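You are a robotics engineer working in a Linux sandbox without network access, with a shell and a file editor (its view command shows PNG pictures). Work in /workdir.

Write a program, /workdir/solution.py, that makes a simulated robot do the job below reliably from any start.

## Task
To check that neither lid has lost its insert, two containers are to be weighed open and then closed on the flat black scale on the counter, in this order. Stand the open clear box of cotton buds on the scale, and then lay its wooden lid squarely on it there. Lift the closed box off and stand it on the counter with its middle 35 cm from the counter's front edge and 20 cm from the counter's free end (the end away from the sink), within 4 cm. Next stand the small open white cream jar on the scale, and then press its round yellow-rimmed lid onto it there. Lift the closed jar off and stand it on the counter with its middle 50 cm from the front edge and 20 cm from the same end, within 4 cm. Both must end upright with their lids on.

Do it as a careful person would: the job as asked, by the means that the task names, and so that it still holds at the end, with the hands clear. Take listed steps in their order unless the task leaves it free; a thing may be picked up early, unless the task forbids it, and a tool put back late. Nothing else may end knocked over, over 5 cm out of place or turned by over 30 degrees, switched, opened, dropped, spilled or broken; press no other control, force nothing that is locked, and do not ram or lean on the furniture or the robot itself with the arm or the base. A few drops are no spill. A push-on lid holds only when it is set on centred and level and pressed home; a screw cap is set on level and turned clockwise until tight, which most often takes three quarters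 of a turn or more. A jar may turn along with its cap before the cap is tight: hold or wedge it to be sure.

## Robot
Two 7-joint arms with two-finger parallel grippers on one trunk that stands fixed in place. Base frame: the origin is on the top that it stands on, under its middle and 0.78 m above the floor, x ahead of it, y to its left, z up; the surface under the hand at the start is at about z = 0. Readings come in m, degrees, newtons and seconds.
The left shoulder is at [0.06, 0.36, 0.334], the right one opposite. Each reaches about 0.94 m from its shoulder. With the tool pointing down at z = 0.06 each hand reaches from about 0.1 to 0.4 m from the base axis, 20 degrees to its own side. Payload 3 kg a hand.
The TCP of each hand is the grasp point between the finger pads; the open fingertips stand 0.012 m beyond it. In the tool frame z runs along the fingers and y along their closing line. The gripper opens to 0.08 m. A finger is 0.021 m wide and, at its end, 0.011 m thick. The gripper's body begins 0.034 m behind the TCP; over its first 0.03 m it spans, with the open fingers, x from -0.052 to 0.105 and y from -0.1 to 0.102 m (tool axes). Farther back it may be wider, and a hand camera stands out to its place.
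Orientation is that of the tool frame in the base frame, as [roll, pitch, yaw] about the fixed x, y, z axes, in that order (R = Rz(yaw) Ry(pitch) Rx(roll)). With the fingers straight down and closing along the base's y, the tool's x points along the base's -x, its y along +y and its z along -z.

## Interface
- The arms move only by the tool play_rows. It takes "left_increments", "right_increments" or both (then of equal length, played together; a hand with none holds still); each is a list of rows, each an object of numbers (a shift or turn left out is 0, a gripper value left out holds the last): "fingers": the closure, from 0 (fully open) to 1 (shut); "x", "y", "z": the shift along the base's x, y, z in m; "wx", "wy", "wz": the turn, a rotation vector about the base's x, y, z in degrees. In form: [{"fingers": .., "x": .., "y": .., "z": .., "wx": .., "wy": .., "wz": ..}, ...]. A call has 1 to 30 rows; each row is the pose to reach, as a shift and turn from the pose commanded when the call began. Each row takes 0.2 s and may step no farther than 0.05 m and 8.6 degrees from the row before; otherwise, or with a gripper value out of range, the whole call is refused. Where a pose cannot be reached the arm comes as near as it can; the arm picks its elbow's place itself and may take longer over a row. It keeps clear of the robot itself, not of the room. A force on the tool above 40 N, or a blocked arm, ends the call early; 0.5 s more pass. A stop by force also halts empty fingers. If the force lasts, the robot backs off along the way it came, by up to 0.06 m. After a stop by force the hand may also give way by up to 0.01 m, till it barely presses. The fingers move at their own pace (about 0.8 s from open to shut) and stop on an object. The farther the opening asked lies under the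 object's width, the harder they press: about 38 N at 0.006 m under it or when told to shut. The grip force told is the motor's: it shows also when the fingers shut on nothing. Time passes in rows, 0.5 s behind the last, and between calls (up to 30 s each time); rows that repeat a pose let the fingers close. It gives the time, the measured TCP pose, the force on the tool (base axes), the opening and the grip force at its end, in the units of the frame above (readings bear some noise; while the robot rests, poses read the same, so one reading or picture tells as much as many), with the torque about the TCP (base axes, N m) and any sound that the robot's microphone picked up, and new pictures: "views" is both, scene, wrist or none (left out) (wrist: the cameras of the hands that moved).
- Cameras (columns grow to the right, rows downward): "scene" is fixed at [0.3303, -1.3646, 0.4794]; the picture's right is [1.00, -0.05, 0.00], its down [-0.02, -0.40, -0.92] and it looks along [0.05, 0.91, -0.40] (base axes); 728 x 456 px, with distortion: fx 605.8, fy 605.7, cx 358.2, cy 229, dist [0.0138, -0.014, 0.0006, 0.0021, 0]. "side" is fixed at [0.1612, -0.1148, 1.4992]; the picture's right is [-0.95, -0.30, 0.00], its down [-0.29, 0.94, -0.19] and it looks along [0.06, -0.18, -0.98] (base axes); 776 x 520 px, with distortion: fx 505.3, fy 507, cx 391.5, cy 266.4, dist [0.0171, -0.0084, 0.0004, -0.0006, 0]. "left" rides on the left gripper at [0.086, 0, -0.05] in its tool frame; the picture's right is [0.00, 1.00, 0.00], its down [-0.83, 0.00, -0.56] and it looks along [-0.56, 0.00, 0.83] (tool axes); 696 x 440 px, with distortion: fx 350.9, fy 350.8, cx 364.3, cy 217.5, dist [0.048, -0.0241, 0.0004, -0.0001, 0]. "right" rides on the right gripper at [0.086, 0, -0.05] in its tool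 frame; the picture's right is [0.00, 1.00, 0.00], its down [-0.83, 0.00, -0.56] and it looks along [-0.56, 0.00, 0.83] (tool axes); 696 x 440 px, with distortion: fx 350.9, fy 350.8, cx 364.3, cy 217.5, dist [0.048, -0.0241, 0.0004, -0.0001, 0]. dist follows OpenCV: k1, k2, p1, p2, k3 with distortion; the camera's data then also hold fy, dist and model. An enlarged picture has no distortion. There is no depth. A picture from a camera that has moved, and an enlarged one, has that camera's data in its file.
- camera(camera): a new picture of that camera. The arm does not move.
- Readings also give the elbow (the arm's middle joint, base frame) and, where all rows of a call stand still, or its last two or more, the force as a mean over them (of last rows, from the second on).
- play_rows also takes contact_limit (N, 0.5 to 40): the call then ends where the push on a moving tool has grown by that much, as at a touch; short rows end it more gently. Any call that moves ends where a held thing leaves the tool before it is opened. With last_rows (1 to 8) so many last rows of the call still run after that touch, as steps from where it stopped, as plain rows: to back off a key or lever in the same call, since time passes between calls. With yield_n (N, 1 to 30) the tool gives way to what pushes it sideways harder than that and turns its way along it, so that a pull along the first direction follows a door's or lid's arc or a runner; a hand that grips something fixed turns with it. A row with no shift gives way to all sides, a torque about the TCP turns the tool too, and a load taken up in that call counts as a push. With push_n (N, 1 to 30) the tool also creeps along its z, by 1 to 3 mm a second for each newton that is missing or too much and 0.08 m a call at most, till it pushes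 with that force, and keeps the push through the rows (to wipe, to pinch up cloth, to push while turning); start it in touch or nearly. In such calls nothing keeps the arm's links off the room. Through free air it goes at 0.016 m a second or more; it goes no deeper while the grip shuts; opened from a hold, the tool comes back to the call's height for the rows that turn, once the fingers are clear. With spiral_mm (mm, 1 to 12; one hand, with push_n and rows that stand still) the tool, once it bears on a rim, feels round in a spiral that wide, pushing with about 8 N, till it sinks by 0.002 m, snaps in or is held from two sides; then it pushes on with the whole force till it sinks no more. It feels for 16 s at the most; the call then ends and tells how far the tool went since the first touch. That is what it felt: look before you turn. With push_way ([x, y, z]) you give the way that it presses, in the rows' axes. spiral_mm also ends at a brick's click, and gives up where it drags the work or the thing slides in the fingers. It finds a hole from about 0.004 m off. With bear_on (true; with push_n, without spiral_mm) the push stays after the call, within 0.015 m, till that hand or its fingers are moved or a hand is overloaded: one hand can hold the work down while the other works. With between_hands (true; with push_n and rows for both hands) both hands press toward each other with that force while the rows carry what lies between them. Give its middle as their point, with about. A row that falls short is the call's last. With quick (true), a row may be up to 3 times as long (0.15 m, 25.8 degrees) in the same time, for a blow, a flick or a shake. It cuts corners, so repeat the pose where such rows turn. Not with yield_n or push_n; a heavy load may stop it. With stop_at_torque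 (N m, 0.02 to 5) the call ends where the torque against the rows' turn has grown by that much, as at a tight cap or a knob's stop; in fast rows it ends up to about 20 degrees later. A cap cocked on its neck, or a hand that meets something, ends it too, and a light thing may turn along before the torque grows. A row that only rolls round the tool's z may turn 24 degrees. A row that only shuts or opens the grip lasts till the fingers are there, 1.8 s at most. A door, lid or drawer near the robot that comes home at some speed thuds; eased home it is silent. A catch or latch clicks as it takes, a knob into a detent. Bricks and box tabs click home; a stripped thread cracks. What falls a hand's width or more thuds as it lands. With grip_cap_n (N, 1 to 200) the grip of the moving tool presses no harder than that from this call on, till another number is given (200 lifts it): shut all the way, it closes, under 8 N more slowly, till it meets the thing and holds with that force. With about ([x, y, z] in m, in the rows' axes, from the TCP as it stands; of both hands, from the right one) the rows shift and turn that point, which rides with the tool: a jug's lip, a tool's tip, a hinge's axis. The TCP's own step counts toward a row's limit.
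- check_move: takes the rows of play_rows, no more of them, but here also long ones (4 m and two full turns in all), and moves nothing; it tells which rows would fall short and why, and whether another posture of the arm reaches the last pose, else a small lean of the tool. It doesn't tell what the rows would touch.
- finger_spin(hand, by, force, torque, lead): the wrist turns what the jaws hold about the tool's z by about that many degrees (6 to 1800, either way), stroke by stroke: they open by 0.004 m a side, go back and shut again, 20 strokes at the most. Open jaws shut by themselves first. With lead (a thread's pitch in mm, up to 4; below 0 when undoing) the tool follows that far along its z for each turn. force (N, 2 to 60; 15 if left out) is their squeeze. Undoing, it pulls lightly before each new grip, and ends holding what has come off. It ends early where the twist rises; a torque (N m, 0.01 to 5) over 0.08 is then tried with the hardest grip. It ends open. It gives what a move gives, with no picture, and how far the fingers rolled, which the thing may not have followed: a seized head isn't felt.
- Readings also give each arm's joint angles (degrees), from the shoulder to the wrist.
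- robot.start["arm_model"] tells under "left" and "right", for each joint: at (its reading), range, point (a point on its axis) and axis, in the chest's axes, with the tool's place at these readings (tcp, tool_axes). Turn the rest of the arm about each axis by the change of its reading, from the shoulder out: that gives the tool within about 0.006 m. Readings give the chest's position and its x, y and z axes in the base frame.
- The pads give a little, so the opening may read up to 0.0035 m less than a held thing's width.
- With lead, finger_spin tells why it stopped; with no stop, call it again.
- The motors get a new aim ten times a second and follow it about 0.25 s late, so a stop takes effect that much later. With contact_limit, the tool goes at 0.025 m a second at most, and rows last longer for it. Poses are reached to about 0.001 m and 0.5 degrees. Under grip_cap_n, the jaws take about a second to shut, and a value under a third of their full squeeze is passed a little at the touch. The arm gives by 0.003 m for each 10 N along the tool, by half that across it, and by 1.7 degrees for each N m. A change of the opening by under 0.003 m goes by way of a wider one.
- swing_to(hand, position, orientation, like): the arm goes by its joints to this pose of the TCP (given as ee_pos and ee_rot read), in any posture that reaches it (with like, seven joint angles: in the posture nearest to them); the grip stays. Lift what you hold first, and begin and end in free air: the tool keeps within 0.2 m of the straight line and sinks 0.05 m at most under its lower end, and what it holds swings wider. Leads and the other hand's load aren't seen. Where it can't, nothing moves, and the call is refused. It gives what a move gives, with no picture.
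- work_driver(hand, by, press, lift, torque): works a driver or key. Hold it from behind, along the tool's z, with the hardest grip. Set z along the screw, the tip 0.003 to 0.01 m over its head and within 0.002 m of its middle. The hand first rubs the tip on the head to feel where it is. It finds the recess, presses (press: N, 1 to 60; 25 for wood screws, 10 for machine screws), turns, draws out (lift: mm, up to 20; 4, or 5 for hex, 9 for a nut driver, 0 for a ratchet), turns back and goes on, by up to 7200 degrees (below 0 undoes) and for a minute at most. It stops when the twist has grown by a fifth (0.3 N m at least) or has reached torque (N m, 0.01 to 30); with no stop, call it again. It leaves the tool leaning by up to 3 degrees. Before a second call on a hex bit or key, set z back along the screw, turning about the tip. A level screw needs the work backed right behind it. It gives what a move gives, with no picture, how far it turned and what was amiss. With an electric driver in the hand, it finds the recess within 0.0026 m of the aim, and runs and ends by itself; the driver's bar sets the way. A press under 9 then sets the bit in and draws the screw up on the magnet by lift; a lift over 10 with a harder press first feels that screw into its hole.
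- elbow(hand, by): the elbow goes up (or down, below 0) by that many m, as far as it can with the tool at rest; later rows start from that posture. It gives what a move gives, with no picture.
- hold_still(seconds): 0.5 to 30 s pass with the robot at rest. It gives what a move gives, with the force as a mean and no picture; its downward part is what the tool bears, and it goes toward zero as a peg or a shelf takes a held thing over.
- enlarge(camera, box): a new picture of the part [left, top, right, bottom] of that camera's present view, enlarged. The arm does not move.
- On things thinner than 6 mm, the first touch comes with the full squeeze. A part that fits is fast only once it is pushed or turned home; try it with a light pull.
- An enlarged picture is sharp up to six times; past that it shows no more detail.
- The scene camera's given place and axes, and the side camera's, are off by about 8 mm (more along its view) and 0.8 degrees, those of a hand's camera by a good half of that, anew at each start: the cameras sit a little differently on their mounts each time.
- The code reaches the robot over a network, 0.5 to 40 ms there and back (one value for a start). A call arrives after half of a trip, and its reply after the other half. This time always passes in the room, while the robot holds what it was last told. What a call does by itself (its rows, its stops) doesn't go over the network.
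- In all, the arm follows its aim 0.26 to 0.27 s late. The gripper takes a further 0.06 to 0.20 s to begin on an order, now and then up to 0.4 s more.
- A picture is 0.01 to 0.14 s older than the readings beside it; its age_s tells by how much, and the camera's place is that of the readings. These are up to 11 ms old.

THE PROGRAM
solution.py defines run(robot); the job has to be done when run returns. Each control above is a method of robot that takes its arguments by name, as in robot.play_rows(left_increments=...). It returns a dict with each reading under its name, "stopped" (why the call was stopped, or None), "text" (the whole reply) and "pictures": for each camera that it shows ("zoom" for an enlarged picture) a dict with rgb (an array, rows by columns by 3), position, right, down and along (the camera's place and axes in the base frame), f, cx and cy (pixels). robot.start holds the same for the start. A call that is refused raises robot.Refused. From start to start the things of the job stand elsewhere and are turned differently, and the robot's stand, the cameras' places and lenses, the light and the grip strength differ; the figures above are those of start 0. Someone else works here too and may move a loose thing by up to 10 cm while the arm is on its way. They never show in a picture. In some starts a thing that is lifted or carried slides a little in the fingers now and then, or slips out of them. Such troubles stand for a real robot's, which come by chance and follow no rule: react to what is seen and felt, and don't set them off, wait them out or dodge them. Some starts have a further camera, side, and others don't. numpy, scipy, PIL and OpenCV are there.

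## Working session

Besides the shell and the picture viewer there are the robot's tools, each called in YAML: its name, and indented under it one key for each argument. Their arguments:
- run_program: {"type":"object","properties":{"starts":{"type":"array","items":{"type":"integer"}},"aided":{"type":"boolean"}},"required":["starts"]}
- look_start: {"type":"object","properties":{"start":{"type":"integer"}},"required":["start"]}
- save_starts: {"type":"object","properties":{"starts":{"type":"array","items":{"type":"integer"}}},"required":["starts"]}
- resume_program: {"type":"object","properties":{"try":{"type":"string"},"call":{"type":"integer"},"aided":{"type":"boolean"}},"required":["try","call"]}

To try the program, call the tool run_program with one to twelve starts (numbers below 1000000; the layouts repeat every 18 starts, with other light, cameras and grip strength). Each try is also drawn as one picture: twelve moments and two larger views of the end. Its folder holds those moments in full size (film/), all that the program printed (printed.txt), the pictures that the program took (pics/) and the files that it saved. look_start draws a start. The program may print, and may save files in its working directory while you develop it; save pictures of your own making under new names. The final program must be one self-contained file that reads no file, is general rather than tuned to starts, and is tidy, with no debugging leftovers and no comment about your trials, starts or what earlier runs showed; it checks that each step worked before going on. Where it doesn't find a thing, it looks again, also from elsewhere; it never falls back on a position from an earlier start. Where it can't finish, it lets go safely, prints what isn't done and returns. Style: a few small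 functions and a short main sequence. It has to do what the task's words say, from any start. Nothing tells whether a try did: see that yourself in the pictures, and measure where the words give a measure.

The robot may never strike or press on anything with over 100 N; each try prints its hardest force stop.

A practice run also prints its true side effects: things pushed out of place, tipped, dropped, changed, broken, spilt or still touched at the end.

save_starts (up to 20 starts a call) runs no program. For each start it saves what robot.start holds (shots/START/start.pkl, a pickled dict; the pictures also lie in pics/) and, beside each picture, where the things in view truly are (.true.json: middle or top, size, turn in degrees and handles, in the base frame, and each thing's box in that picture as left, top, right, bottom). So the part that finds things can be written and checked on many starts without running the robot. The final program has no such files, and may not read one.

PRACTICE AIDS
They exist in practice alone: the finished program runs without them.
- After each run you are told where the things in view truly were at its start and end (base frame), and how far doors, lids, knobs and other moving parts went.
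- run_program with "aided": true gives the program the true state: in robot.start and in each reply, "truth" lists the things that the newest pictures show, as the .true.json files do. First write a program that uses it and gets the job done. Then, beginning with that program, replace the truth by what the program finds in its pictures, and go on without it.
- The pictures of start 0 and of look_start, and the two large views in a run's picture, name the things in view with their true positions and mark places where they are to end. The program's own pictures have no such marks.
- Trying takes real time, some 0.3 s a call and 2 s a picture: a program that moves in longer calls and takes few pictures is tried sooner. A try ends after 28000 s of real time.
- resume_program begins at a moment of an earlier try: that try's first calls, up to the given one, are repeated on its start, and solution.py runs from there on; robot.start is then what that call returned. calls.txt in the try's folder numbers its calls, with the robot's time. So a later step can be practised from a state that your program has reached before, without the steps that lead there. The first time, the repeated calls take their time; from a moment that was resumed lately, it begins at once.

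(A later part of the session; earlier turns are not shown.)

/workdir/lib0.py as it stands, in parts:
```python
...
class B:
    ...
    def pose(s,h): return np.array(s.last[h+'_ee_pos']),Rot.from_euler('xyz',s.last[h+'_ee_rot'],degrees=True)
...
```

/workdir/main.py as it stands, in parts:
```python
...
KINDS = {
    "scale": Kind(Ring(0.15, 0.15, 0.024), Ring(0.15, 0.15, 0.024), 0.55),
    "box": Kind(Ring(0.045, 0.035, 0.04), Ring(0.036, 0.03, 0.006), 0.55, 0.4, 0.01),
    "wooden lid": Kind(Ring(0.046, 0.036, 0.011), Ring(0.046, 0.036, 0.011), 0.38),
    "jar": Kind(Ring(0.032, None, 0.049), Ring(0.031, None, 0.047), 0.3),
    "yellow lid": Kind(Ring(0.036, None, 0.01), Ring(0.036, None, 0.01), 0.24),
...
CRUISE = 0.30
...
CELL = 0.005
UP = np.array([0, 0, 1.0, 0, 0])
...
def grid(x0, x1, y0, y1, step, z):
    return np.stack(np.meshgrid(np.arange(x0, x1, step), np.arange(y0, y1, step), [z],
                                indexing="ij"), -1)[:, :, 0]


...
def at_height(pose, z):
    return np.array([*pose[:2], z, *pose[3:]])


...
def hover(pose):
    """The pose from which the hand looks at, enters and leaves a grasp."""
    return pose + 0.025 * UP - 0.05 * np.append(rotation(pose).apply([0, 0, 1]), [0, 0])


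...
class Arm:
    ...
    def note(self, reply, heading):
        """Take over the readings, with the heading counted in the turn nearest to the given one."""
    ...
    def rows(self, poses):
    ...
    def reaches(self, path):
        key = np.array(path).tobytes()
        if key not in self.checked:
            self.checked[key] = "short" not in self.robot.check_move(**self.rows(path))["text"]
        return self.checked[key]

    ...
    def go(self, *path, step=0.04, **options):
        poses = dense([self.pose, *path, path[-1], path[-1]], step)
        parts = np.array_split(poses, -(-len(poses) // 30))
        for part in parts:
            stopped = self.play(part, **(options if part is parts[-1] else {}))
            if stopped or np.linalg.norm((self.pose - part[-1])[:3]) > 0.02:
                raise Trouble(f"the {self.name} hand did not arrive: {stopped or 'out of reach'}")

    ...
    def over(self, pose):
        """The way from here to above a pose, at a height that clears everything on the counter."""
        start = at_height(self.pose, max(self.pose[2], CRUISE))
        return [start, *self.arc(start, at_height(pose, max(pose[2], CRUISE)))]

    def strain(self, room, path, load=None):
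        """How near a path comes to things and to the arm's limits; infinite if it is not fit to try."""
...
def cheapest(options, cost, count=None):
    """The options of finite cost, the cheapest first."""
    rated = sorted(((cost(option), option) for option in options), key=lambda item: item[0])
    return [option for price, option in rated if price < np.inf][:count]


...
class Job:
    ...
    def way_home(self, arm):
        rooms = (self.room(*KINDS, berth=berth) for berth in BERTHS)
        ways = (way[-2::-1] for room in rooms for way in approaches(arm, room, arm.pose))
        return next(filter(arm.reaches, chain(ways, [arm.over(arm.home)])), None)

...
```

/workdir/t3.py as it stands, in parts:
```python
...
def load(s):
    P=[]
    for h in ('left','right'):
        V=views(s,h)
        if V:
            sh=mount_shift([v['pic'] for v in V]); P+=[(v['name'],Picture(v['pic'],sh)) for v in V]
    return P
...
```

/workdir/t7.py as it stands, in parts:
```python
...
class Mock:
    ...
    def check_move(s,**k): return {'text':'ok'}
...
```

```bash
cd /workdir; sed -n 520,1033p main.py
```

```text
        axes = rotation(poses).as_matrix()
        along = axes[:, :, 2]
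        flange = poses[:, :3] - 0.207 * along
        out = np.cross(along, np.cross(flange - self.shoulder, along))
        wrist = flange - 0.088 * out / np.linalg.norm(out, axis=1, keepdims=True)
        span = np.linalg.norm(wrist - self.shoulder, axis=1)
        twist = abs(self.side * (poses[:, 3] - self.azimuth(flange)) + 45).max()
        if span.min() < 0.215 or span.max() > 0.695 or twist > 150:
            return np.inf
        body = HAND if load is None else np.concatenate([HAND, load])
        clear = min(room(poses[:, None, :3] + body @ axes.transpose(0, 2, 1)).min(),
                    room(wrist - [0, 0, 0.04]).min() - 0.05)
        if clear < 0.009:
            return np.inf
        return 0.03 / min(clear, 0.05) + (abs(span - 0.45).max() / 0.25) ** 4 + (twist / 150) ** 4


def cheapest(options, cost, count=None):
    """The options of finite cost, the cheapest first."""
    rated = sorted(((cost(option), option) for option in options), key=lambda item: item[0])
    return [option for price, option in rated if price < np.inf][:count]


def grasps(body, grip, place):
    """All poses of a hand that hold a thing at this place; one of free yaw (NaN) may lie any way."""
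    free = body.b is None or np.isnan(place[3])
    headings = np.arange(-270, 270, 15) if free else (place[3] + grip.turn) % 180 + np.arange(-360, 360, 180)
    return [ahead(np.array([*place[:2], place[2] + grip.z, heading, lean]), grip.ahead)
            for heading in headings for lean in grip.leans]


def load_points(body, grip, lean):
    """The held thing's corners in the tool's axes, with some room under it."""
    points = outline_points([body._replace(z=-0.008), body])[::1 if body.b else 4]
    pose = ahead(np.array([0, 0, grip.z, grip.turn, lean]), grip.ahead)
    return rotation(pose).inv().apply(points - pose[:3])


def vias(pose):
    """The pose itself, and poses that lead out sideways from a tight spot beside the trunk."""
    return [pose + [dx, dy, 0, 0, 0] for dx, dy in ((0, 0), (0.1, 0), (0.2, 0), (0.15, 0.06), (0.15, -0.06))]


def approaches(arm, room, pose):
    """Paths from the hand's home to a pose, the easiest first."""
    paths = [[arm.home, *arm.arc(arm.home, at_height(via, CRUISE)), via, pose] for via in vias(pose)]
    return cheapest(paths, lambda path: arm.strain(room, path) + 2 * np.linalg.norm(path[-1] - path[-2]), 3)


def carries(arm, room, grasp, ends, load, lifts):
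    """Paths that lift a thing and bring it over one of the end poses, as low and as direct as can be."""
    def path(end, via, lift, bend):
        top = at_height(grasp, grasp[2] + lift)
        via, high = at_height(via, top[2]), at_height(end, max(top[2], end[2] + 0.015))
        middle = bend * np.array(arm.arc(via, high)) + (1 - bend) * np.linspace(via, high, 5)[1:]
        middle[:, 2] = top[2], high[2], high[2], high[2]
        return [top, via, *middle, end]

    paths = [path(*choice) for choice in product(ends, vias(grasp), lifts, (0, 1))]
    return cheapest(paths, lambda p: arm.strain(room, p[:-1], load) + 20 * (p[0][2] - grasp[2])
                    + 3 * np.linalg.norm(p[1] - p[0]) + abs(p[-1][3] - grasp[3]) / 180, 4)


# ---------------------------------------------------------------- the job

class Job:
    def __init__(self, robot):
        self.robot = robot
        self.arms = [Arm(robot, "left"), Arm(robot, "right")]
        self.places, self.let_go, self.origins, self.seats = {}, {}, {}, {}
        self.pressed, self.lies, self.tried = set(), dict.fromkeys(KINDS, "flat"), []
        self.corner = self.cells = self.heights = None

    def seeing(self):
        """The arms whose cameras have been measured in."""
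        return [arm for arm in self.arms if arm.shift is not None]

    def support(self, place):
        return SCALE_TOP * (abs(place - self.places["scale"])[:2].max() < KINDS["scale"].body.a)

    def on_pan(self, place):
        return abs(place - self.places["scale"])[:2].max() < 0.06

    def pan(self, yaw=np.nan):
        return np.array([*self.places["scale"][:2], SCALE_TOP, yaw])

    def goal(self, pair):
        front, end = self.corner
        inward = np.sign(self.places["scale"][1] - end)
        return np.array([front + pair.goal[0], end + pair.goal[1] * inward, 0, np.nan])

    def covered(self, pair):
        """Whether the lid lies on top of its container, well or badly."""
        lid, container = self.places.get(pair.lid), self.places.get(pair.container)
        if lid is None or container is None:
            return lid is not None and lid[2] > self.support(lid) + pair.seat / 2
        kind = KINDS[pair.container]
        return depth_in(kind.body, *(lid - container)[:2], container[3]) > -kind.verge

    def shut(self, pair):
        """Whether the lid was felt going home on the scale, and is seen to be still on."""
        return pair.lid in self.pressed and self.covered(pair) and (pair.snaps or self.lies[pair.lid] == "flat")

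    def done(self, pair):
        return self.shut(pair) and np.linalg.norm((self.places[pair.lid] - self.goal(pair))[:2]) < 0.02

    # Looking over the counter.

    def find_scale(self):
        pictures = []
        for inward in (0, 0.24):
            for arm in self.arms:
                shot = arm.shoot(arm.home - [0, inward * arm.side, 0, 0, 0])
                pictures.append(Picture(shot, counter_colour([shot]), np.zeros(3)))
                arm.go(arm.home)
            place = detect("scale", pictures, (-0.1, 0.8, -1.1, 1.1), [0])
            if place is not None:
                return place
        raise Trouble("the scale is not found")

    def sweep(self, arm, middle):
        """Two strips of pictures over the arm's share of the counter around this y."""
        stops = [y for y in middle + np.arange(-0.36, 0.49, 0.12) if -0.1 < y * arm.side < 0.86]
        if len(stops) < 3:
            return []
        strips = [[arm.shoot(np.array([x, y, 0.46, 0, lean])) for y in order]
                  for x, lean, order in ((0.36, -45, stops), (0.46, -10, stops[::-1]))]
        arm.go(arm.home)
        if arm.shift is None:
            arm.white, arm.shift = counter_colour(sum(strips, [])), mount_shift(sum(strips, []))
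        return [[Picture(shot, arm.white, arm.shift) for shot in strip] for strip in strips]

    def survey(self, offset):
        """Find the scale, the counter's edges, what stands in the way and the things of the job."""
        scale = self.places["scale"] if self.places else self.find_scale()
        self.read_survey([strip for arm in self.arms for strip in self.sweep(arm, scale[1] + offset)], scale)

    def read_survey(self, strips, scale):
        pictures = sum(strips, [])
        self.corner = counter_corner(pictures, scale)
        self.cells = grid(-0.2, 0.85, scale[1] - 0.7, scale[1] + 0.9, CELL, 0)
        self.heights = height_map(strips, self.cells)
        wall = self.cells[(self.heights == 1).all(1).argmax(), 0, 0]
        area = (self.corner[0], wall, scale[1] - 0.5, scale[1] + 0.7)
        self.places, self.let_go = {"scale": match("scale", pictures, area, 0)[1]}, {}
        for pair in PAIRS:
            self.locate(pair.lid, pictures, area, [0, pair.seat])
            if not self.shut(pair):
                self.locate(pair.container, pictures, area, [0])
        for name, place in self.places.items():
            body = KINDS[name].body
            self.heights[self.covers(body, place, 0.02) & (self.heights < place[2] + body.z + 0.04)] = 0
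            self.heights[self.covers(body, place, 0.008) & (self.heights < 1)] = 0
        self.heights *= without_specks(self.heights > 0, 8)

    def locate(self, name, pictures, area, seats):
        """Note the place of a thing that lies at one of these heights above the counter or the scale."""
        place = detect(name, pictures, area, [seat + SCALE_TOP / 2 for seat in seats])
        if place is not None:
            self.places[name] = max((match(name, pictures, around(place, 0.09), seat + self.support(place))
                                     for seat in seats), key=lambda item: item[0])[1]

    def spot(self, picture, name, guess):
        """Find a thing close up, near where it is expected, and note its place and how it lies."""
        near, *other_sides = around(guess, 0.15)
        place = detect(name, [picture], (max(near, self.corner[0]), *other_sides), [guess[2]], 0.6)
        if place is None:
            raise Trouble(f"the {name} is not where it was expected")
        floor = self.support(place)
        outline = "cream" if name == "jar" and not floor else name
        # The jar's pale colour tells its place only to a centimetre.
        starts = [place, guess, *(place + 0.01 * way for way in COMPASS[::4])] if name == "jar" else [place]
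        place, share = lock_on(picture, outline, starts, free_z=name in SEATS)
        level = min(floor, floor + SEATS.get(name, 0), key=lambda z: abs(z - place[2]))
        # A loose lid that is caught on the rim stands only a little higher, or fits only a little less well.
        slack, least = (0.0025, 0.95) if name == "wooden lid" and level > floor else (0.005, KINDS[name].share)
        upturned = name == "yellow lid" and unlabelled(picture, place)
        if upturned or (abs(place[2] - level) < slack and share > least):
            self.lies[name] = "upturned" if upturned else "flat"
            place = fit(picture, outline, at_height(place, level))[0]
        elif np.linalg.norm((place - guess)[:2]) > 0.035:
            raise Trouble(f"the {name} is not seen clearly")
        elif name in SEATS:
            self.lies[name] = "tilted"
        self.places[name] = place
        return place

    # Finding a free way.

    def covers(self, body, place, margin=0):
        return depth_in(body, self.cells[..., 0] - place[0], self.cells[..., 1] - place[1], place[3]) > -margin

    def room(self, *skip, berth=0):
        """A function that gives the level distance from points to whatever stands higher than they.

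        Tall things count as wider by the berth, and as higher: a thin spout or handle may go unseen.
        """
        heights = self.heights.copy()
        if berth:
            tall = np.maximum(heights, 0.19) * ((heights > 0.14) & (heights < 1) & (self.cells[..., 0] > 0.2))
            disc = cv2.getStructuringElement(cv2.MORPH_ELLIPSE, (2 * round(berth / CELL) + 1,) * 2)
            heights = np.maximum(heights, cv2.dilate(tall, disc))
        standing = [(KINDS[name].body, place) for name, place in self.places.items() if name not in skip]
        standing += [(Ring(0.065, None, 0.4), np.append(arm.shoulder[:2], [0, 0])) for arm in self.arms]
        for body, place in standing:
            heights = np.maximum(heights, self.covers(body, place) * (place[2] + body.z))
        layers = np.array([cv2.distanceTransform(np.uint8(heights <= z + 0.001), cv2.DIST_L2, 5)
                           for z in np.arange(0, 0.42, CELL)]).transpose(1, 2, 0) * CELL

        def distance(points):
            index = ((points - self.cells[0, 0]) / CELL + [0.5, 0.5, 0.2]).astype(int)
            return layers[tuple(np.moveaxis(index.clip(0, np.subtract(layers.shape, 1)), -1, 0))]
        return distance

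    def options(self, room, body, grip, source, target):
        """Cost, arm, grasp and end poses of the ways to move a thing, the most promising first."""
        found, tip = [], [0, 0, body.a * bool(grip.tip), 0, grip.tip]
        for arm in self.seeing():
            ends = [(arm.strain(room, [hover(end), end]), end) for end in np.add(grasps(body, grip, target), tip)]
            for grasp in grasps(body, grip, source):
                tries = sum(np.allclose(grasp, other, 0, [0.02, 0.02, 0.01, 7, 1]) for other in self.tried)
                price = arm.strain(room, [hover(grasp), grasp]) + abs(grasp[4]) / 30
                price += tries if tries < 3 else np.inf
                fitting = sorted(((cost + abs(end[3] - grasp[3]) / 180, end) for cost, end in ends
                                  if end[4] == grasp[4] + grip.tip and cost + price < np.inf),
                                 key=lambda item: item[0])
                if fitting:
                    found.append((price + fitting[0][0], arm, grasp, [end for _, end in fitting[:5:2]]))
        return sorted(found, key=lambda item: item[0])

    def plan(self, name, body, grips, source, target):
        """An arm, its way to the grasp and its way on with the thing, all within its reach; or None."""
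        for grip, (berth, heights) in product(grips, LEEWAYS):
            room = self.room(name, berth=berth)
            lifts = {max(height - source[2], 0.02) for height in heights}
            for _, arm, grasp, ends in self.options(room, body, grip, source, target)[:60]:
                paths = carries(arm, room, grasp, ends, load_points(body, grip, grasp[4]), lifts)
                ways = approaches(arm, room, hover(grasp)) if paths else []
                way = next((way for way in ways if arm.reaches([*way[1:], grasp])), None)
                for carry in paths if way else []:
                    if arm.reaches([*way[1:], grasp, *carry]):
                        return Plan(arm, grip, way[1:], grasp, carry)
        return None

    # Handling.

    def pick(self, plan, name, body, below=0):
        """Look at a thing from close by and take it; False if the plan does not suit it as it lies."""
        arm, grip, way, grasp, carry = plan
        lay = self.lies[name]
        self.tried.append(grasp)
        place = self.spot(arm.picture(*way), name, self.places[name])
        fresh = min(grasps(body, grip._replace(leans=[grasp[4]]), place - [0, 0, below, 0]),
                    key=lambda pose: abs(pose[3] - grasp[3]))
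        if np.any(abs(fresh - grasp)[:4] > [0.015, 0.015, 0.008, 12]) or lay != self.lies[name]:
            self.tried.pop()
            return False
        if not arm.reaches([hover(fresh), fresh, *carry]):
            return False
        arm.go(hover(fresh), (hover(fresh) + fresh) / 2 + 0.01 * UP)
        arm.settle((hover(fresh) + fresh) / 2 + 0.01 * UP)
        if arm.touch(fresh):
            raise Trouble(f"a finger met something beside the {name}")
        arm.settle(fresh)
        arm.grip(1)
        if abs(arm.gap - grip.gap) > 0.004:
            arm.grip(0)
            raise Trouble(f"the {name} is not in the fingers")
        arm.trail = [arm.pose, *carry[:-1]]
        return True

    def move(self, name, body, grips, *targets, below=0):
        """Carry a thing to the first of these places that it can be brought to.

        A closed container goes by its lid's name and reaches so far below it.
        """
        for target in targets:
            if plan := self.plan(name, body, grips, self.places[name] - [0, 0, below, 0], target):
                break
        else:
            raise Trouble(f"no hand has a free way to move the {name}")
        if self.pick(plan, name, body, below):
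            arm = plan.arm
            arm.go(*plan.carry[:-1], step=0.03)
            if not arm.lower(plan.carry[-1]):
                raise Trouble(f"the {name} did not meet its stand")
            arm.grip(0)
            self.let_go[name] = arm.pose
            self.tried.clear()
            if name in SEATS and arm.pose[2] > plan.carry[-1][2] + 0.03:
                self.pressed.add(name)
                raise Trouble(f"the {name} holds and has brought its container along")
            self.spot(arm.picture(hover(arm.pose)), name, target + [0, 0, below, 0])

    def stroke(self, room, grip, place, slide):
        """An arm, its way and a pose at a place, from which the fingertips can slide on so far; or None."""
        poses = product(self.seeing(), grasps(Ring(0, None, 0), grip, place))
        for arm, pose in cheapest(poses, lambda c: c[0].strain(room, [hover(c[1]), c[1], c[1] + slide]), 10):
            for way in approaches(arm, room, hover(pose)):
                if arm.reaches([*way[1:], pose, pose + slide]):
                    return arm, way[1:], pose
        return None

    def slides(self, name, room):
        """Shifts that would take a flat thing to where a hand has room to grip it, the easiest first."""
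        place, body = self.places[name], KINDS[name].body

        def cost(shift):
            foot = [body._replace(z=0.003)]
            clear = min(room(outline_points(foot, place + shift * part)).min() for part in (0.4, 0.7, 1))
            if clear < 0.006 or self.support(place + 1.3 * shift) < self.support(place):
                return np.inf
            return 10 * np.linalg.norm(shift) + min(
                arm.strain(room, [hover(grasp), grasp])
                for arm in self.seeing() for grasp in grasps(body, GRIPS[name][0], place + shift))

        return cheapest([length * way for length in np.arange(0.04, 0.15, 0.02) for way in COMPASS], cost, 6)

    def drag(self, name):
        """Slide a lid out of a tight spot, under the shut fingertips."""
        room, before = self.room(name), self.places[name]
        before[2] = self.support(before)
        for shift, grip in product(self.slides(name, room), PRESSES):
            slide = np.append(shift, 0)
            if found := self.stroke(room, grip, before + 0.006 * shift / np.linalg.norm(shift), slide):
                break
        else:
            raise Trouble(f"no hand can take the {name}")
        arm, way, press = found
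        lay = self.lies[name]
        moved = (self.spot(arm.picture(*way), name, before) - before)[:2]
        if np.linalg.norm(moved) > 0.02 or lay != self.lies[name]:
            return
        press[:2] += moved
        arm.grip(1)
        arm.go(press + 0.03 * UP)
        if not arm.touch(press - 0.006 * UP):
            raise Trouble(f"the {name} was not under the fingers")
        arm.play(dense([arm.pose, arm.pose + slide], 0.006), push_n=4, push_way=[0, 0, -1])
        arm.go(hover(press + slide))
        arm.grip(0)
        self.spot(arm.picture(arm.pose), name, before + shift)

    def nudge_off(self, name, prop):
        """Push a fallen thing off the prop's edge with the shut fingertips; False if it doesn't lean there."""
        place, body, edge = self.places[name], KINDS[name].body, KINDS[prop].body

        def depth(points):
            return depth_in(edge, *(points[..., :2] - self.places[prop][:2]).T, self.places[prop][3]).max()

        # The lid of a leaning, closed container stands farther out than the container's foot.
        gap = 0.03 if place[2] > SCALE_TOP else 0.004
        if depth(place) > -KINDS[prop].verge or depth(outline_points([body], place)) < -gap:
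            return False
        away = min(COMPASS, key=lambda way: depth(place + 0.05 * way))
        slide = np.append(away, 0) * (0.1 + depth(place))
        behind = at_height(place - 0.075 * away, self.places[prop][2] + edge.z)
        found = self.stroke(self.room(name), NUDGE, behind, slide)
        if found:
            arm, way, pose = found
            arm.go(*way)
            arm.grip(1)
            arm.touch(pose)
            arm.touch(arm.pose + slide, 8)
            self.clear_hands()
        return bool(found)

    # The steps.

    def stand_on_scale(self, pair):
        """Stand the open container on the scale's middle, or a little aside if its lid has fallen there."""
        name, body, room = pair.container, KINDS[pair.container].body, self.room(pair.container)
        away = (self.pan(0) - self.places[pair.lid]) * [1, 1, 0, 0]
        aside = away / np.linalg.norm(away) * np.clip(0.12 - np.linalg.norm(away), 0, 0.05)

        def later(yaw):
            """How hard it will be to take the closed container off again."""
            ways = self.options(room, body, pair.grip, self.pan(yaw) + aside, self.goal(pair))
            return ways[0][0] if ways else np.inf

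        self.move(name, body, GRIPS[name], self.pan(min(range(-90, 90, 15), key=later) if body.b else 0) + aside)

    def put_lid_on(self, pair):
        body, lid, before = KINDS[pair.lid].body, self.places[pair.lid], self.places[pair.container]
        self.pressed.discard(pair.lid)
        grips = GRIPS[pair.lid] if self.lies[pair.lid] == "flat" else []
        plan = self.plan(pair.lid, body, grips, lid, before + [0, 0, pair.seat + 0.01, 0])
        if plan is None and np.linalg.norm((lid - before)[:2]) < 0.1:
            self.lies[pair.lid] = "flat"
            return self.stand_on_scale(pair)
        if plan is None:
            return self.drag(pair.lid)
        arm, way, carry = plan.arm, plan.way, plan.carry
        # The container is measured with the camera and heading that will bring the lid, so that errors cancel.
        look = at_height(carry[-1], before[2] + 0.1)
        container = self.spot(arm.picture(*arm.over(look), look), pair.container, before)
        self.origins[pair.lid] = np.append(lid[:3], lid[3] if body.b else np.nan)
        self.seats[pair.lid] = container + [0, 0, pair.seat, 0]
        if np.linalg.norm((container - before)[:2]) > 0.02:
            return
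        if not self.pick(plan._replace(way=[*arm.over(way[-2]), *way[-2:]]), pair.lid, body):
            return
        hang = arm.pose[2] - self.places[pair.lid][2]
        held = held_place(arm.picture(*carry[:-1], step=0.03), pair.lid, arm.pose[:4] - [0, 0, hang, 0])
        heading = arm.pose[3]
        if body.b:
            held = squared(held, arm.pose)
            if pair.container in self.let_go:
                container = squared(container, self.let_go[pair.container])
            heading += seen_from(arm.pose, container)[1] - seen_from(arm.pose, held)[1]
        seated = np.array([*container[:2], container[2] + pair.seat + arm.pose[2] - held[2], heading, 0])
        arm.seat(pair, ahead(seated, -seen_from(arm.pose, held)[0]))
        arm.grip(0)
        self.pressed.add(pair.lid)
        del self.places[pair.container]
        self.spot(arm.picture(hover(arm.pose)), pair.lid, self.seats[pair.lid])

    def move_closed(self, pair, target):
        lid = KINDS[pair.lid].body
        self.move(pair.lid, lid._replace(z=pair.seat + lid.z), [pair.grip], target, below=pair.seat)

    def reopen(self, pair):
        """Take off a lid that lies badly; if it was only jolted, the closed thing first goes back on the scale."""
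        if pair.lid in self.pressed and self.places[pair.lid][2] < pair.seat + 0.004:
            return self.move_closed(pair, self.pan())
        self.pressed.discard(pair.lid)
        self.places.pop(pair.container, None)
        body, grip, lid = KINDS[pair.lid].body, GRIPS[pair.lid][0], self.places[pair.lid]
        off = complex(*(lid - self.seats.get(pair.lid, lid))[:2])
        if body.b is None and abs(off) > 0.007:
            # Off the middle a round lid hangs down outward, so the fingers have to close across that way.
            body, grip = body._replace(b=body.a), grip._replace(z=0.008, turn=np.angle(off, deg=True))
        spare = self.goal(PAIRS[-1])
        self.move(pair.lid, body, [grip, grip._replace(z=grip.z + 0.001, leans=(-25,))],
                  self.origins.get(pair.lid, spare), spare)

    def next_step(self, pair):
        if self.shut(pair):
            self.move_closed(pair, self.goal(pair))
        elif self.covered(pair):
            self.reopen(pair)
        elif pair.lid not in self.places or pair.container not in self.places:
            raise Trouble(f"the {pair.container} or its lid is not found")
        elif self.lies[pair.lid] == "upturned":
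            self.move(pair.lid, KINDS[pair.lid].body, [TURN_OVER], *map(self.goal, PAIRS[::-1]))
        elif self.on_pan(self.places[pair.container]):
            self.put_lid_on(pair)
        else:
            self.stand_on_scale(pair)

    def way_home(self, arm):
        rooms = (self.room(*KINDS, berth=berth) for berth in BERTHS)
        ways = (way[-2::-1] for room in rooms for way in approaches(arm, room, arm.pose))
        return next(filter(arm.reaches, chain(ways, [arm.over(arm.home)])), None)

    def park(self, arm):
        """Take an empty hand home by a free way, and give its arm the posture that it began with."""
        # From under the other hand it first has to back out toward its own side.
        aside = at_height(arm.pose + [0, 0.2 * arm.side, 0, 0, 0], max(arm.pose[2], 0.14))
        if not self.way_home(arm) and self.room(*KINDS)(np.linspace(arm.pose, aside)[:, :3]).min() > 0.11:
            arm.go(aside)
        arm.go(*(self.way_home(arm) or arm.over(arm.home)))
        turn = rotation(arm.home).as_euler("xyz", True)
        arm.note(self.robot.swing_to(hand=arm.name, position=arm.home[:3].tolist(), orientation=turn.tolist(),
                                     like=arm.posture), 0)

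    def clear_hands(self):
        """Put back whatever is still held, and take the hands home."""
        for arm in self.arms:
            if arm.posture is None and arm.pose[2] < 0.4:
                arm.go(arm.pose + [-0.04, 0, 0.42 - arm.pose[2], 0, 0])
        for arm in sorted(self.arms, key=lambda arm: -arm.side * arm.pose[1]):
            if arm.trail:
                arm.put_back()
            if arm.pose[2] < 0.07 or arm.gap < 0.078:
                arm.go(hover(arm.pose))
            if arm.gap < 0.078:
                arm.grip(0)
            if arm.posture is None or self.heights is None:
                arm.go(arm.home)
                arm.posture = list(arm.reply[arm.name + "_joint angles"])
            elif np.linalg.norm((arm.pose - arm.home)[:3]) > 0.02:
                self.park(arm)

    def work(self, offset):
        """Look over the counter and do what is left to do; True if nothing was."""
        self.clear_hands()
        self.survey(offset)
        if any(self.nudge_off(name, prop) for name, prop in PROPS if {name, prop} <= set(self.places)):
            self.survey(offset)
        todo = [pair for pair in PAIRS if not self.done(pair)]
        for pair in todo:
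            for _ in range(10):
                if not self.done(pair):
                    self.next_step(pair)
                    self.clear_hands()
            if not self.done(pair):
                raise Trouble(f"the {pair.container} does not stay as it is put")
        return not todo


def run(robot):
    warnings.simplefilter("ignore")
    job = Job(robot)
    for offset in (0, 0.06, -0.04) * 4:
        try:
            if job.work(offset):
                print("Both containers were weighed open and closed, and stand shut at their places.")
                return
        except (Trouble, robot.Refused) as trouble:
            print(f"Looking again: {trouble}.")
    with suppress(Trouble, robot.Refused):
        job.clear_hands()
    print("Not done:", ", ".join(pair.container for pair in PAIRS if not job.done(pair)) or "the last check")
```

```bash
cd /workdir; cat shim.py; cat runs/053_start312/printed.txt | head -30; ls runs/053_start312/pics | tail -8
```

```text
# ================= development shim
import pickle as _pk, time as _time, traceback as _tb
np.set_printoptions(precision=4, suppress=True, linewidth=200)
_N = {'cotton bud box': 'box', 'cotton bud box lid': 'wooden lid', 'body butter jar': 'jar', 'bathroom scale': 'scale'}
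_S = dict(truth={}, n=0, calls=0, checks=0, t=0, log=None, k=0)
def _log(*a):
    print(f"[{_S['calls']}|{_S['t']:.0f}s]", *a, file=_S['log'], flush=True)
class _Robot:
    def __init__(s, r): s._r = r; s.start = r.start; s.Refused = r.Refused
    def __getattr__(s, n):
        f = getattr(s._r, n)
        def call(**k):
            r = f(**k); _S['calls'] += 1; _S['t'] = r.get('t', _S['t'])
            if n == 'check_move':
                _S['checks'] += 1
                if 'short' in r['text']: print('      check:', r['text'][:230].replace('\n', ' '), file=_S['log'])
            else:
                extra = [l for l in r['text'].split('\n') if l and not l.startswith(('left_', 'right_', 't:', 'chest', 'left joints', 'right joints', 'stops so far')) and 'png' not in l]
                if r.get('stopped') or extra or 'contact_limit' in k or 'push_n' in k:
                    h = 'left' if 'left_increments' in k or k.get('hand') == 'left' else 'right'
                    _log('  ', n, h, r[h + '_ee_pos'], 'F', r[h + '_contact_force'], 'gap', r[h + '_finger_gap'], (r.get('stopped') or '')[:70], [e[:120] for e in extra if not (r.get('stopped') and r['stopped'][:20] in e)])
            if r.get('truth') is not None and r.get('pictures'):
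                _S['fresh'] = set()
                for t in r['truth']:
                    m = 'yellow lid' if t['name'] == 'lid' and t['size'][0] > 0.05 else _N.get(t['name'])
                    if m: _S['truth'][m] = t; _S['fresh'].add(m)
            return r
        return call
_fit = fit
def fit(picture, outline, place, free_z=False):
    out = _fit(picture, outline, place, free_z)
    name = {'buds': 'box', 'cream': 'jar'}.get(outline, outline); t = _S['truth'].get(name) if name in _S.get('fresh', ()) else None
    e = ''
    if t:
        true = np.array([*t['centre'][:2], t['foot_top_z'][0], t['yaw']]); d = out[0] - true
        e = f"err {(d[:3]*1e3).round(1)} yaw {(d[3]+90)%180-90:.1f} tilt {t['tilt']}"
    _S['n'] += 1
    p = Picture.__new__(Picture); p.__dict__.update(picture.__dict__); p.rgb = p.rgb.astype(np.float16)
    _pk.dump(dict(pic=p.__dict__, outline=outline, guess=place, out=out, truth=t, free=free_z), open(f"fit{_S['n']:02d}.pkl", 'wb'))
    _log('  fit', _S['n'], outline, out[0], f'share {out[1]:.2f}', e)
    return out
_detect = detect
def detect(name, pictures, area, heights, demand=1.0):
    score, place = max((match(name, pictures, area, z) for z in heights), key=lambda item: item[0])
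    if len(pictures) == 1 or score < KINDS[name].least + 0.15: _log('  detect', name, len(pictures), f'{score:.2f}', place)
    return place if score > demand * KINDS[name].least else None
def _wrap(cls, name, after=None):
    f = getattr(cls, name)
    def g(self, *a, **k):
        if after is None: _log(name, getattr(a[0], 'container', a[0]) if a else '')
        r = f(self, *a, **k)
        if after: after(self, a, r)
        return r
    setattr(cls, name, g)
for _n in ('stand_on_scale', 'put_lid_on', 'move', 'drag'): _wrap(Job, _n)
_wrap(Job, 'plan', lambda s, a, p: _log('  plan', _S['checks'], p and f'{p.arm.name} {p.grip.ahead} {p.grasp} via {(p.way[-2] - p.way[-1])[:2]} lift {p.carry[0][2] - p.grasp[2]:.3f} {(p.carry[1] - p.carry[0])[:2]} end {p.carry[-1]}'))
def _sv(s, a, r):
    _log('survey', np.round(s.corner, 3), 'wall', round(s.cells[(s.heights == 1).all(1).argmax(), 0, 0], 3), {k[:3]: v if v is None else v.round(3).tolist() for k, v in s.places.items()}, [None if x.shift is None else (x.shift * 1e3).round(1).tolist() for x in s.arms])
    _S['k'] += 1; np.save(f"heights{_S['k']}.npy", s.heights.astype(np.float16)); _pk.dump(dict(places=s.places, corner=s.corner, y0=s.cells[0, 0, 1]), open(f"survey{_S['k']}.pkl", 'wb'))
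_wrap(Job, 'survey', _sv)
_wrap(Job, 'spot', lambda s, a, r: s.lies[a[1]] != 'flat' and _log('  ' + s.lies[a[1]].upper(), a[1]))
_wrap(Job, 'nudge_off', lambda s, a, r: r and _log('nudged', a))
_wrap(Arm, 'settle', lambda s, a, r: _log('  settle', ((s.pose - a[0])[:3] * 1e3).round(1), s.pose))
_wrap(Arm, 'grip', lambda s, a, r: _log('  grip', s.name, a[0], s.gap, s.reply[s.name + '_finger_force'], s.pose))
_init = Trouble.__init__
def _tr(s, m):
    _log('TROUBLE', m); _init(s, m); _S['tr'] = _S.get('tr', 0) + 1
    if _S['tr'] > _MAXT: raise RuntimeError('too many troubles')
_MAXT = 5
Trouble.__init__ = _tr
_run = run
def run(robot):
    _S['log'] = open('log.txt', 'w')
    try: _run(_Robot(robot))
    except Exception: _log('CRASH', _tb.format_exc()); print('CRASH', _tb.format_exc()[-100:])
    _log('end')
Looking again: the right hand lost what it held.
Looking again: the right hand did not arrive: out of reach.
Looking again: the right hand did not arrive: out of reach.
Looking again: the right hand did not arrive: out of reach.
Looking again: the right hand did not arrive: out of reach.
Looking again: the right hand did not arrive: out of reach.
Looking again: the right hand did not arrive: out of reach.
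Looking again: the right hand did not arrive: out of reach.
Looking again: the right hand did not arrive: out of reach.
Looking again: the right hand did not arrive: out of reach.
Looking again: the right hand did not arrive: out of reach.
Looking again: the right hand did not arrive: out of reach.
Not done: box, jar
073_right.json
073_right.png
074_right.json
074_right.png
080_right.json
080_right.png
100_right.json
100_right.png
```

```bash
cd /workdir; cat > dbg_stuck.py <<'EOF'

def run(robot):
    warnings.simplefilter("ignore")
    np.set_printoptions(precision=3, suppress=True, linewidth=200)
    print(robot.start["text"][:900])
    arm = Arm.__new__(Arm)
    arm.robot, arm.name, arm.side = robot, "right", -1
    arm.shoulder = np.array([0.06, -0.36, 0.334])
    arm.home = np.array([0.33, -0.38, 0.48, 0, -34])
    arm.snapped = False
    arm.note(robot.start, 0)
    print("pose", arm.pose, list(robot.start.keys()))
    if "arm_model" in robot.start:
        print(robot.start["arm_model"]["right"]["range"])
    def chk(label, path):
        print(label, robot.check_move(**arm.rows(path))["text"][:500])
    chk("up .05", [arm.pose + 0.05 * UP])
    chk("up .1", [arm.pose + 0.1 * UP])
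    chk("cruise", [at_height(arm.pose, CRUISE)])
    chk("aside", [at_height(arm.pose + [0, -0.2, 0, 0, 0], max(arm.pose[2], 0.14))])
    chk("over", arm.over(arm.home))
    for h in (-360, 360):
        chk(f"over {h}", arm.over(arm.home + [0, 0, 0, h, 0]))
EOF
cat main.py dbg_stuck.py > solution.py; python - <<'EOF'
import json
for n in ('073','074','080','100'):
    d=json.load(open(f'/workdir/runs/053_start312/pics/{n}_right.json')); print(n,{k:d[k] for k in ('position','along','right') if k in d})
EOF
ls runs/053_start312/pics | tr '\n' ' '
```

```text
073 {'position': [0.3856, -0.647, 0.5229], 'along': [0.4064, -0.0044, -0.9137], 'right': [-0.0009, 1.0, -0.0052]}
074 {'position': [0.3831, -0.7691, 0.5261], 'along': [0.4116, 0.0059, -0.9114], 'right': [-0.0011, 1.0, 0.0061]}
080 {'position': [0.3886, -0.3323, 0.1251], 'along': [0.6885, -0.3092, -0.6561], 'right': [0.4085, 0.9127, -0.0013]}
100 {'position': [0.2189, -0.6791, 0.1305], 'along': [0.383, 0.651, -0.6554], 'right': [-0.8657, 0.5005, -0.0087]}
000_left.json 000_left.png 000_right.json 000_right.png 000_scene.json 000_scene.png 000_side.json 000_side.png 006_left.json 006_left.png 009_right.json 009_right.png 011_right.json 011_right.png 013_right.json 013_right.png 014_right.json 014_right.png 015_right.json 015_right.png 017_right.json 017_right.png 018_right.json 018_right.png 019_right.json 019_right.png 020_right.json 020_right.png 022_right.json 022_right.png 023_right.json 023_right.png 024_right.json 024_right.png 025_right.json 025_right.png 027_right.json 027_right.png 028_right.json 028_right.png 034_right.json 034_right.png 058_right.json 058_right.png 059_right.json 059_right.png 060_right.json 060_right.png 062_right.json 062_right.png 063_right.json 063_right.png 064_right.json 064_right.png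 065_right.json 065_right.png 067_right.json 067_right.png 068_right.json 068_right.png 069_right.json 069_right.png 071_right.json 071_right.png 072_right.json 072_right.png 073_right.json 073_right.png 074_right.json 074_right.png 080_right.json 080_right.png 100_right.json 100_right.png 
```

resume_program:
  try: "053_start312"
  call: 79

```text
start 312: the program ran to its end; ended at 166 s after 7 calls; force stops 0; side effects: none; picture: runs/054_start312/film.png
truly, at the start (base frame, m): cotton bud box middle [0.493, -0.383, 0.02], turned -21.0 degrees; bathroom scale pan top [0.27, -0.572, 0.024], turned 0.0 degrees; cotton bud box lid middle [0.483, -0.549, 0.006], turned -90.0 degrees; bathroom counter top [0.32, -0.215, 0.0], turned 0.0 degrees; body butter jar middle [0.054, -0.15, 0.025], turned 120.0 degrees; soap pump middle [0.414, -0.08, 0.165], slid to -0.0 (shut 0.0, open 0.016); soap pump collar middle [0.43, -0.08, 0.076], turned 0.0 degrees; tilting mirror glass middle [0.6, 0.03, 0.19], turned to 0.0 degrees (shut 0.0, open 40.0); soap dispenser middle [0.43, -0.08, 0.068], turned 0.0 degrees; tumbler middle [0.5, -0.2, 0.046], turned -90.0 degrees; toothpaste tube middle [0.63, -0.15, 0.083], turned -90.0 degrees; lid middle [0.61, -0.29, 0.202], turned -90.0 degrees; stand mirror middle [0.6, 0.03, 0.097], turned 0.0 degrees; cotton bud middle [0.483, -0.407, 0.006], turned -21.0 degrees; cotton bud middle [0.486, -0.396, 0.006], turned -21.0 degrees; cotton bud middle [0.487, -0.403, 0.006], turned -21.0 degrees
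truly, at the end (base frame, m): cotton bud box middle [0.274, -0.585, 0.044], turned 60.0 degrees; bathroom scale pan top [0.27, -0.572, 0.024], turned 0.0 degrees; cotton bud box lid middle [0.483, -0.549, 0.006], turned -90.0 degrees; bathroom counter top [0.32, -0.215, 0.0], turned 0.0 degrees; body butter jar middle [0.054, -0.15, 0.025], turned 120.0 degrees; cotton bud middle [0.271, -0.585, 0.03], turned 59.0 degrees; cotton bud middle [0.278, -0.585, 0.03], turned 59.0 degrees; cotton bud middle [0.267, -0.581, 0.03], turned 59.0 degrees; cotton bud middle [0.282, -0.59, 0.03], turned 59.0 degrees; cotton bud middle [0.285, -0.594, 0.03], turned 59.0 degrees; cotton bud middle [0.263, -0.577, 0.03], turned 60.0 degrees; cotton bud middle [0.257, -0.577, 0.03], turned 59.0 degrees; cotton bud middle [0.292, -0.594, 0.03], turned 59.0 degrees; cotton bud middle [0.253, -0.572, 0.03], turned 59.0 degrees; cotton bud middle [0.296, -0.598, 0.03], turned 58.0 degrees; bathroom scale middle [0.27, -0.59, 0.012], turned 0.0 degrees
truly, parts that move: soap pump slides from 0 (shut) to 16 (open) mm: -0 at the start, -0 to -0 on the way, -0 at the end; tilting mirror glass turns from 0 (shut) to 40 (open) degrees: 0 at the start, 0 to 0 on the way, 0 at the end; ceiling light switch turns from -7 (shut) to 7 (open) degrees: 7 at the start, 7 to 7 on the way, 7 at the end; mirror light switch turns from -7 (shut) to 7 (open) degrees: 7 at the start, 7 to 7 on the way, 7 at the end; fan switch turns from -7 (shut) to 7 (open) degrees: -7 at the start, -7 to -7 on the way, -7 at the end; conditioner bottle flip lid turns from 0 (shut) to 150 (open) degrees: -0 at the start, -0 to -0 on the way, -0 at the end
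ht_ee_rot: [-179.4, 14.8, -119.9]
right_contact_force: [-0.2, -0.2, 0.2]
right_ft_torque: [-0.01, 0.03, 0.01]
right_finger_gap: 0.0802
right_finger_force: 0.0
right_joint angles: [-71.2, 19.7, 10.2, 136.3, -162.4, -32.8, 43.1]
right_elbow: [0.1308, -0.5283, 0.6011]
right hand out of reach, approached as far as the arm can: row 2 (row 2: joint 5, 6 at its end (1 is at the shoulder); short by 0.018 m and 0.0 degrees)
right joints allow a turn about the tool's z of: [70.0, -250.0]
chest position: [-0.0, -0.0, 0.3339]
chest axes: [[1.0, -0.0001, 0.0], 
pose [ 0.267 -0.596  0.104 59.947 14.801] ['stopped', 'text', 't', 'left_ee_pos', 'left_ee_rot', 'left_contact_force', 'left_ft_torque', 'left_finger_gap', 'left_finger_force', 'left_joint angles', 'left_elbow', 'right_ee_pos', 'right_ee_rot', 'right_contact_force', 'right_ft_torque', 'right_finger_gap', 'right_finger_force', 'right_joint angles', 'right_elbow', 'right hand out of reach, approached as far as the arm can', "right joints allow a turn about the tool's z of", 'chest position', 'chest axes', 'pictures', 'arm_model']
[[-164.0, 164.0], [-99.0, 99.0], [-164.0, 164.0], [6.0, 174.0], [-164.0, 164.0], [-33.0, 179.0], [-209.0, 119.0]]
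up .05 right hand would fall short: row 1 (row 1: joint 5, 6 at its end (1 is at the shoulder); short by 0.048 m and 1.0 degrees; another posture of the arm reaches the last pose)
up .1 right hand would fall short: row 1 (row 1: joint 5, 6 at its end (1 is at the shoulder); short by 0.098 m and 1.0 degrees; another posture of the arm reaches the last pose)
cruise right hand would fall short: row 1 (row 1: joint 5, 6 at its end (1 is at the shoulder); short by 0.193 m and 0.0 degrees; another posture of the arm reaches the last pose)
aside right hand would fall short: row 1 (row 1: joint 5, 6 at its end (1 is at the shoulder); short by 0.199 m and 0.0 degrees; another posture of the arm reaches the last pose)
over right hand would fall short: row 1, 2, 3, 4, 5 (row 1: joint 5, 6 at its end (1 is at the shoulder); short by 0.193 m and 0.0 degrees; another posture of the arm reaches the last pose)
over -360 right hand would fall short: row 1, 2, 3, 4, 5 (row 1: joint 5, 6 at its end (1 is at the shoulder); short by 0.193 m and 0.0 degrees; another posture of the arm reaches the last pose)
over 360 right hand would fall short: row 1, 2, 3, 4, 5 (row 1: joint 5, 6 at its end (1 is at the shoulder); short by 0.193 m and 0.0 degrees; another posture of the arm reaches the last pose)
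```

```bash
cd /workdir; cp main.py solution.py; python - <<'EOF'
from PIL import Image, ImageDraw
import glob
ims=[]
for s in (313,318,319,321,322):
    f=sorted(glob.glob(f'runs/053_start{s}/film/*.png'))[-1]
    im=Image.open(f).convert('RGB'); print(s,f,im.size)
    ImageDraw.Draw(im).text((5,5),str(s),fill=(255,0,0))
    ims.append(im)
w,h=ims[0].size
M=Image.new('RGB',(w*2,h*3))
for i,im in enumerate(ims): M.paste(im.resize((w,h)),((i%2)*w,(i//2)*h))
M.save('v/m.png'); print(M.size)
EOF
```

```text
313 runs/053_start313/film/11_460s.png (640, 400)
318 runs/053_start318/film/11_361s.png (640, 400)
319 runs/053_start319/film/11_492s.png (640, 400)
321 runs/053_start321/film/11_339s.png (640, 400)
322 runs/053_start322/film/11_390s.png (640, 400)
(1280, 1200)
```

View /workdir/v/m.png

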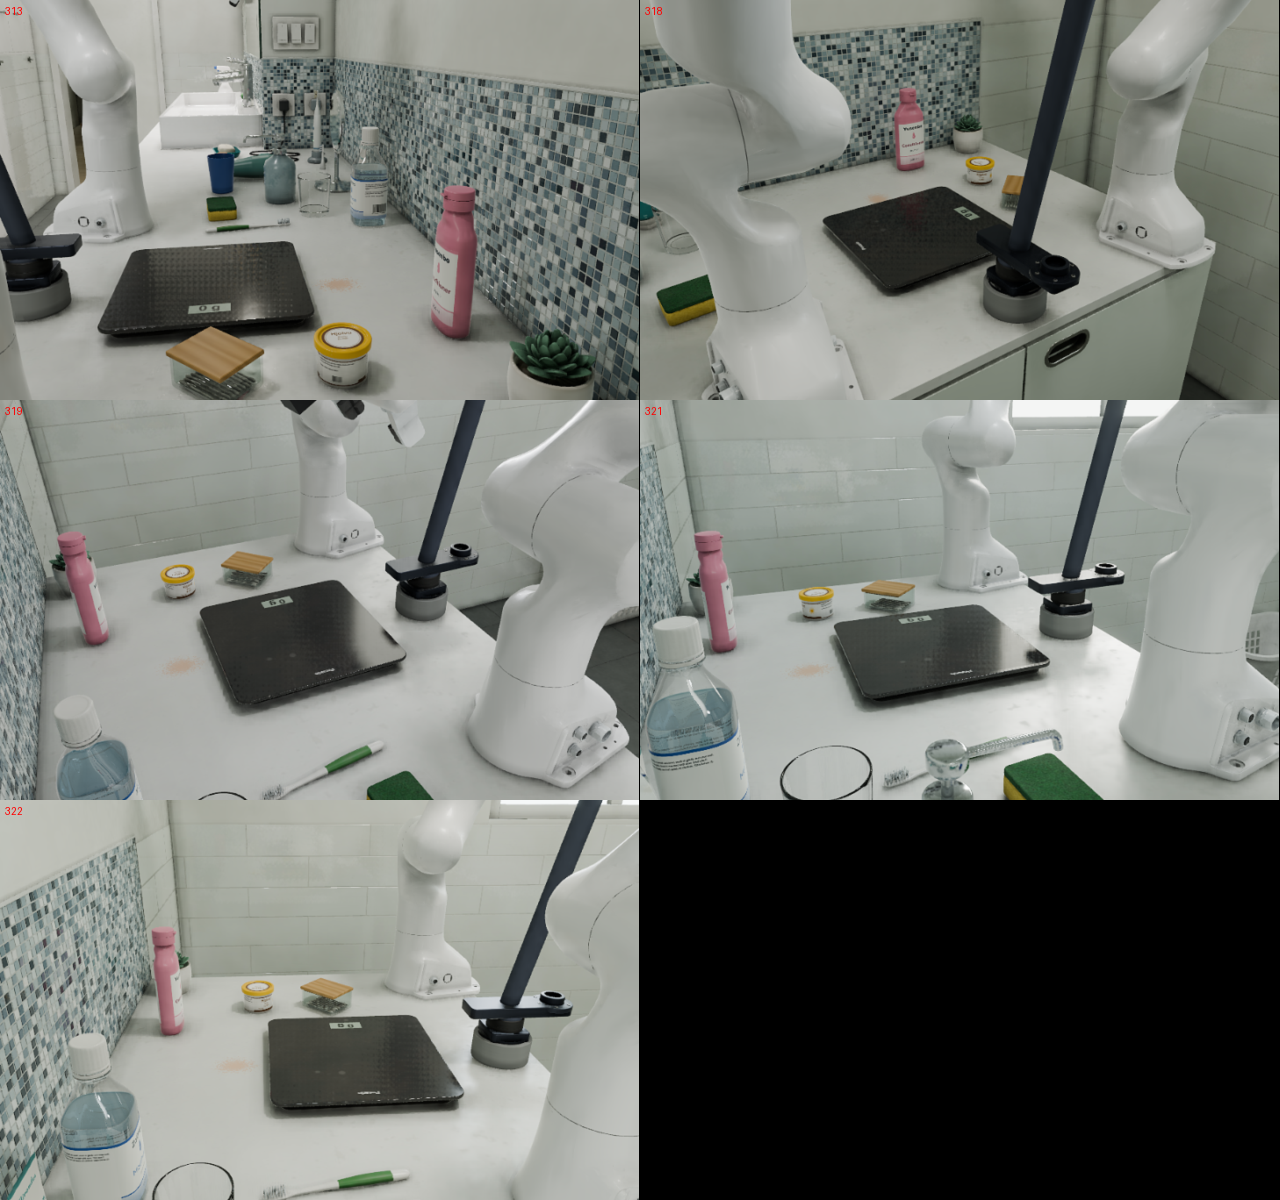

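```bash
cd /workdir; python - <<'EOF'
s=open('main.py').read()
def rep(a,b):
    global s
    assert s.count(a)==1,(a,s.count(a))
    s=s.replace(a,b)
rep("""                    if arm.reaches([*way[1:], grasp, *carry]):
""","""                    if arm.reaches([*way[1:], grasp, *carry, hover(carry[-1])]):
""")
rep("""        if not arm.reaches([hover(fresh), fresh, *carry]):
""","""        if not arm.reaches([hover(fresh), fresh, *carry, hover(carry[-1])]):
""")
rep('''    def park(self, arm):
''','''    def way_up(self, arm):
        """With its wrist at a stop, a hand may get clear of the counter only if it leans or turns as it rises."""
        top, room = at_height(arm.pose, max(arm.pose[2], CRUISE)), self.room(*KINDS)
        ways = [[top + [0, 0, 0, turn, lean]] for turn, lean in product((0, 45, -45), range(-45, 46, 15))]
        return next(filter(arm.reaches, cheapest(ways, lambda way: arm.strain(room, [arm.pose, *way]))), None)

    def park(self, arm):
''')
rep("""        if not self.way_home(arm) and self.room(*KINDS)(np.linspace(arm.pose, aside)[:, :3]).min() > 0.11:
            arm.go(aside)
        arm.go(*(self.way_home(arm) or arm.over(arm.home)))
""","""        if not self.way_home(arm) and self.room(*KINDS)(np.linspace(arm.pose, aside)[:, :3]).min() > 0.11:
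            with suppress(Trouble):
                arm.go(aside)
        arm.go(*(self.way_home(arm) or self.way_up(arm) or arm.over(arm.home)))
""")
open('main.py','w').write(s)
EOF
cat > dbg_stuck.py <<'EOF'

def run(robot):
    warnings.simplefilter("ignore")
    np.set_printoptions(precision=3, suppress=True, linewidth=200)
    job = Job(robot)
    left, arm = job.arms
    print(arm.shoulder, robot.start["left_joint angles"])
    arm.shoulder = np.array([0.06, -0.36, 0.334]); left.shoulder = np.array([0.06, 0.36, 0.334])
    j = list(robot.start["left_joint angles"])
    arm.posture = [-j[0], j[1], -j[2], j[3], -j[4], j[5], -j[6]]
    job.cells = grid(-0.2, 0.85, -1.3, 0.3, CELL, 0)
    job.heights = np.zeros(job.cells.shape[:2])
    job.heights[job.cells[..., 0] > 0.66] = 1
    job.places = {"scale": np.array([0.27, -0.59, 0, 0])}
    top, room = at_height(arm.pose, CRUISE), job.room(*KINDS)
    for turn, lean in product((0, 45, -45), range(-45, 46, 15)):
        way = [top + [0, 0, 0, turn, lean]]
        print(turn, lean, round(arm.strain(room, [arm.pose, *way]), 2), robot.check_move(**arm.rows(way))["text"][:150])
    print("home", job.way_home(arm), "up", job.way_up(arm))
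    job.park(arm)
    print(arm.pose, arm.reply["right_joint angles"], arm.reply["stopped"])
EOF
cat main.py dbg_stuck.py > solution.py
```

```text
(no output)
```

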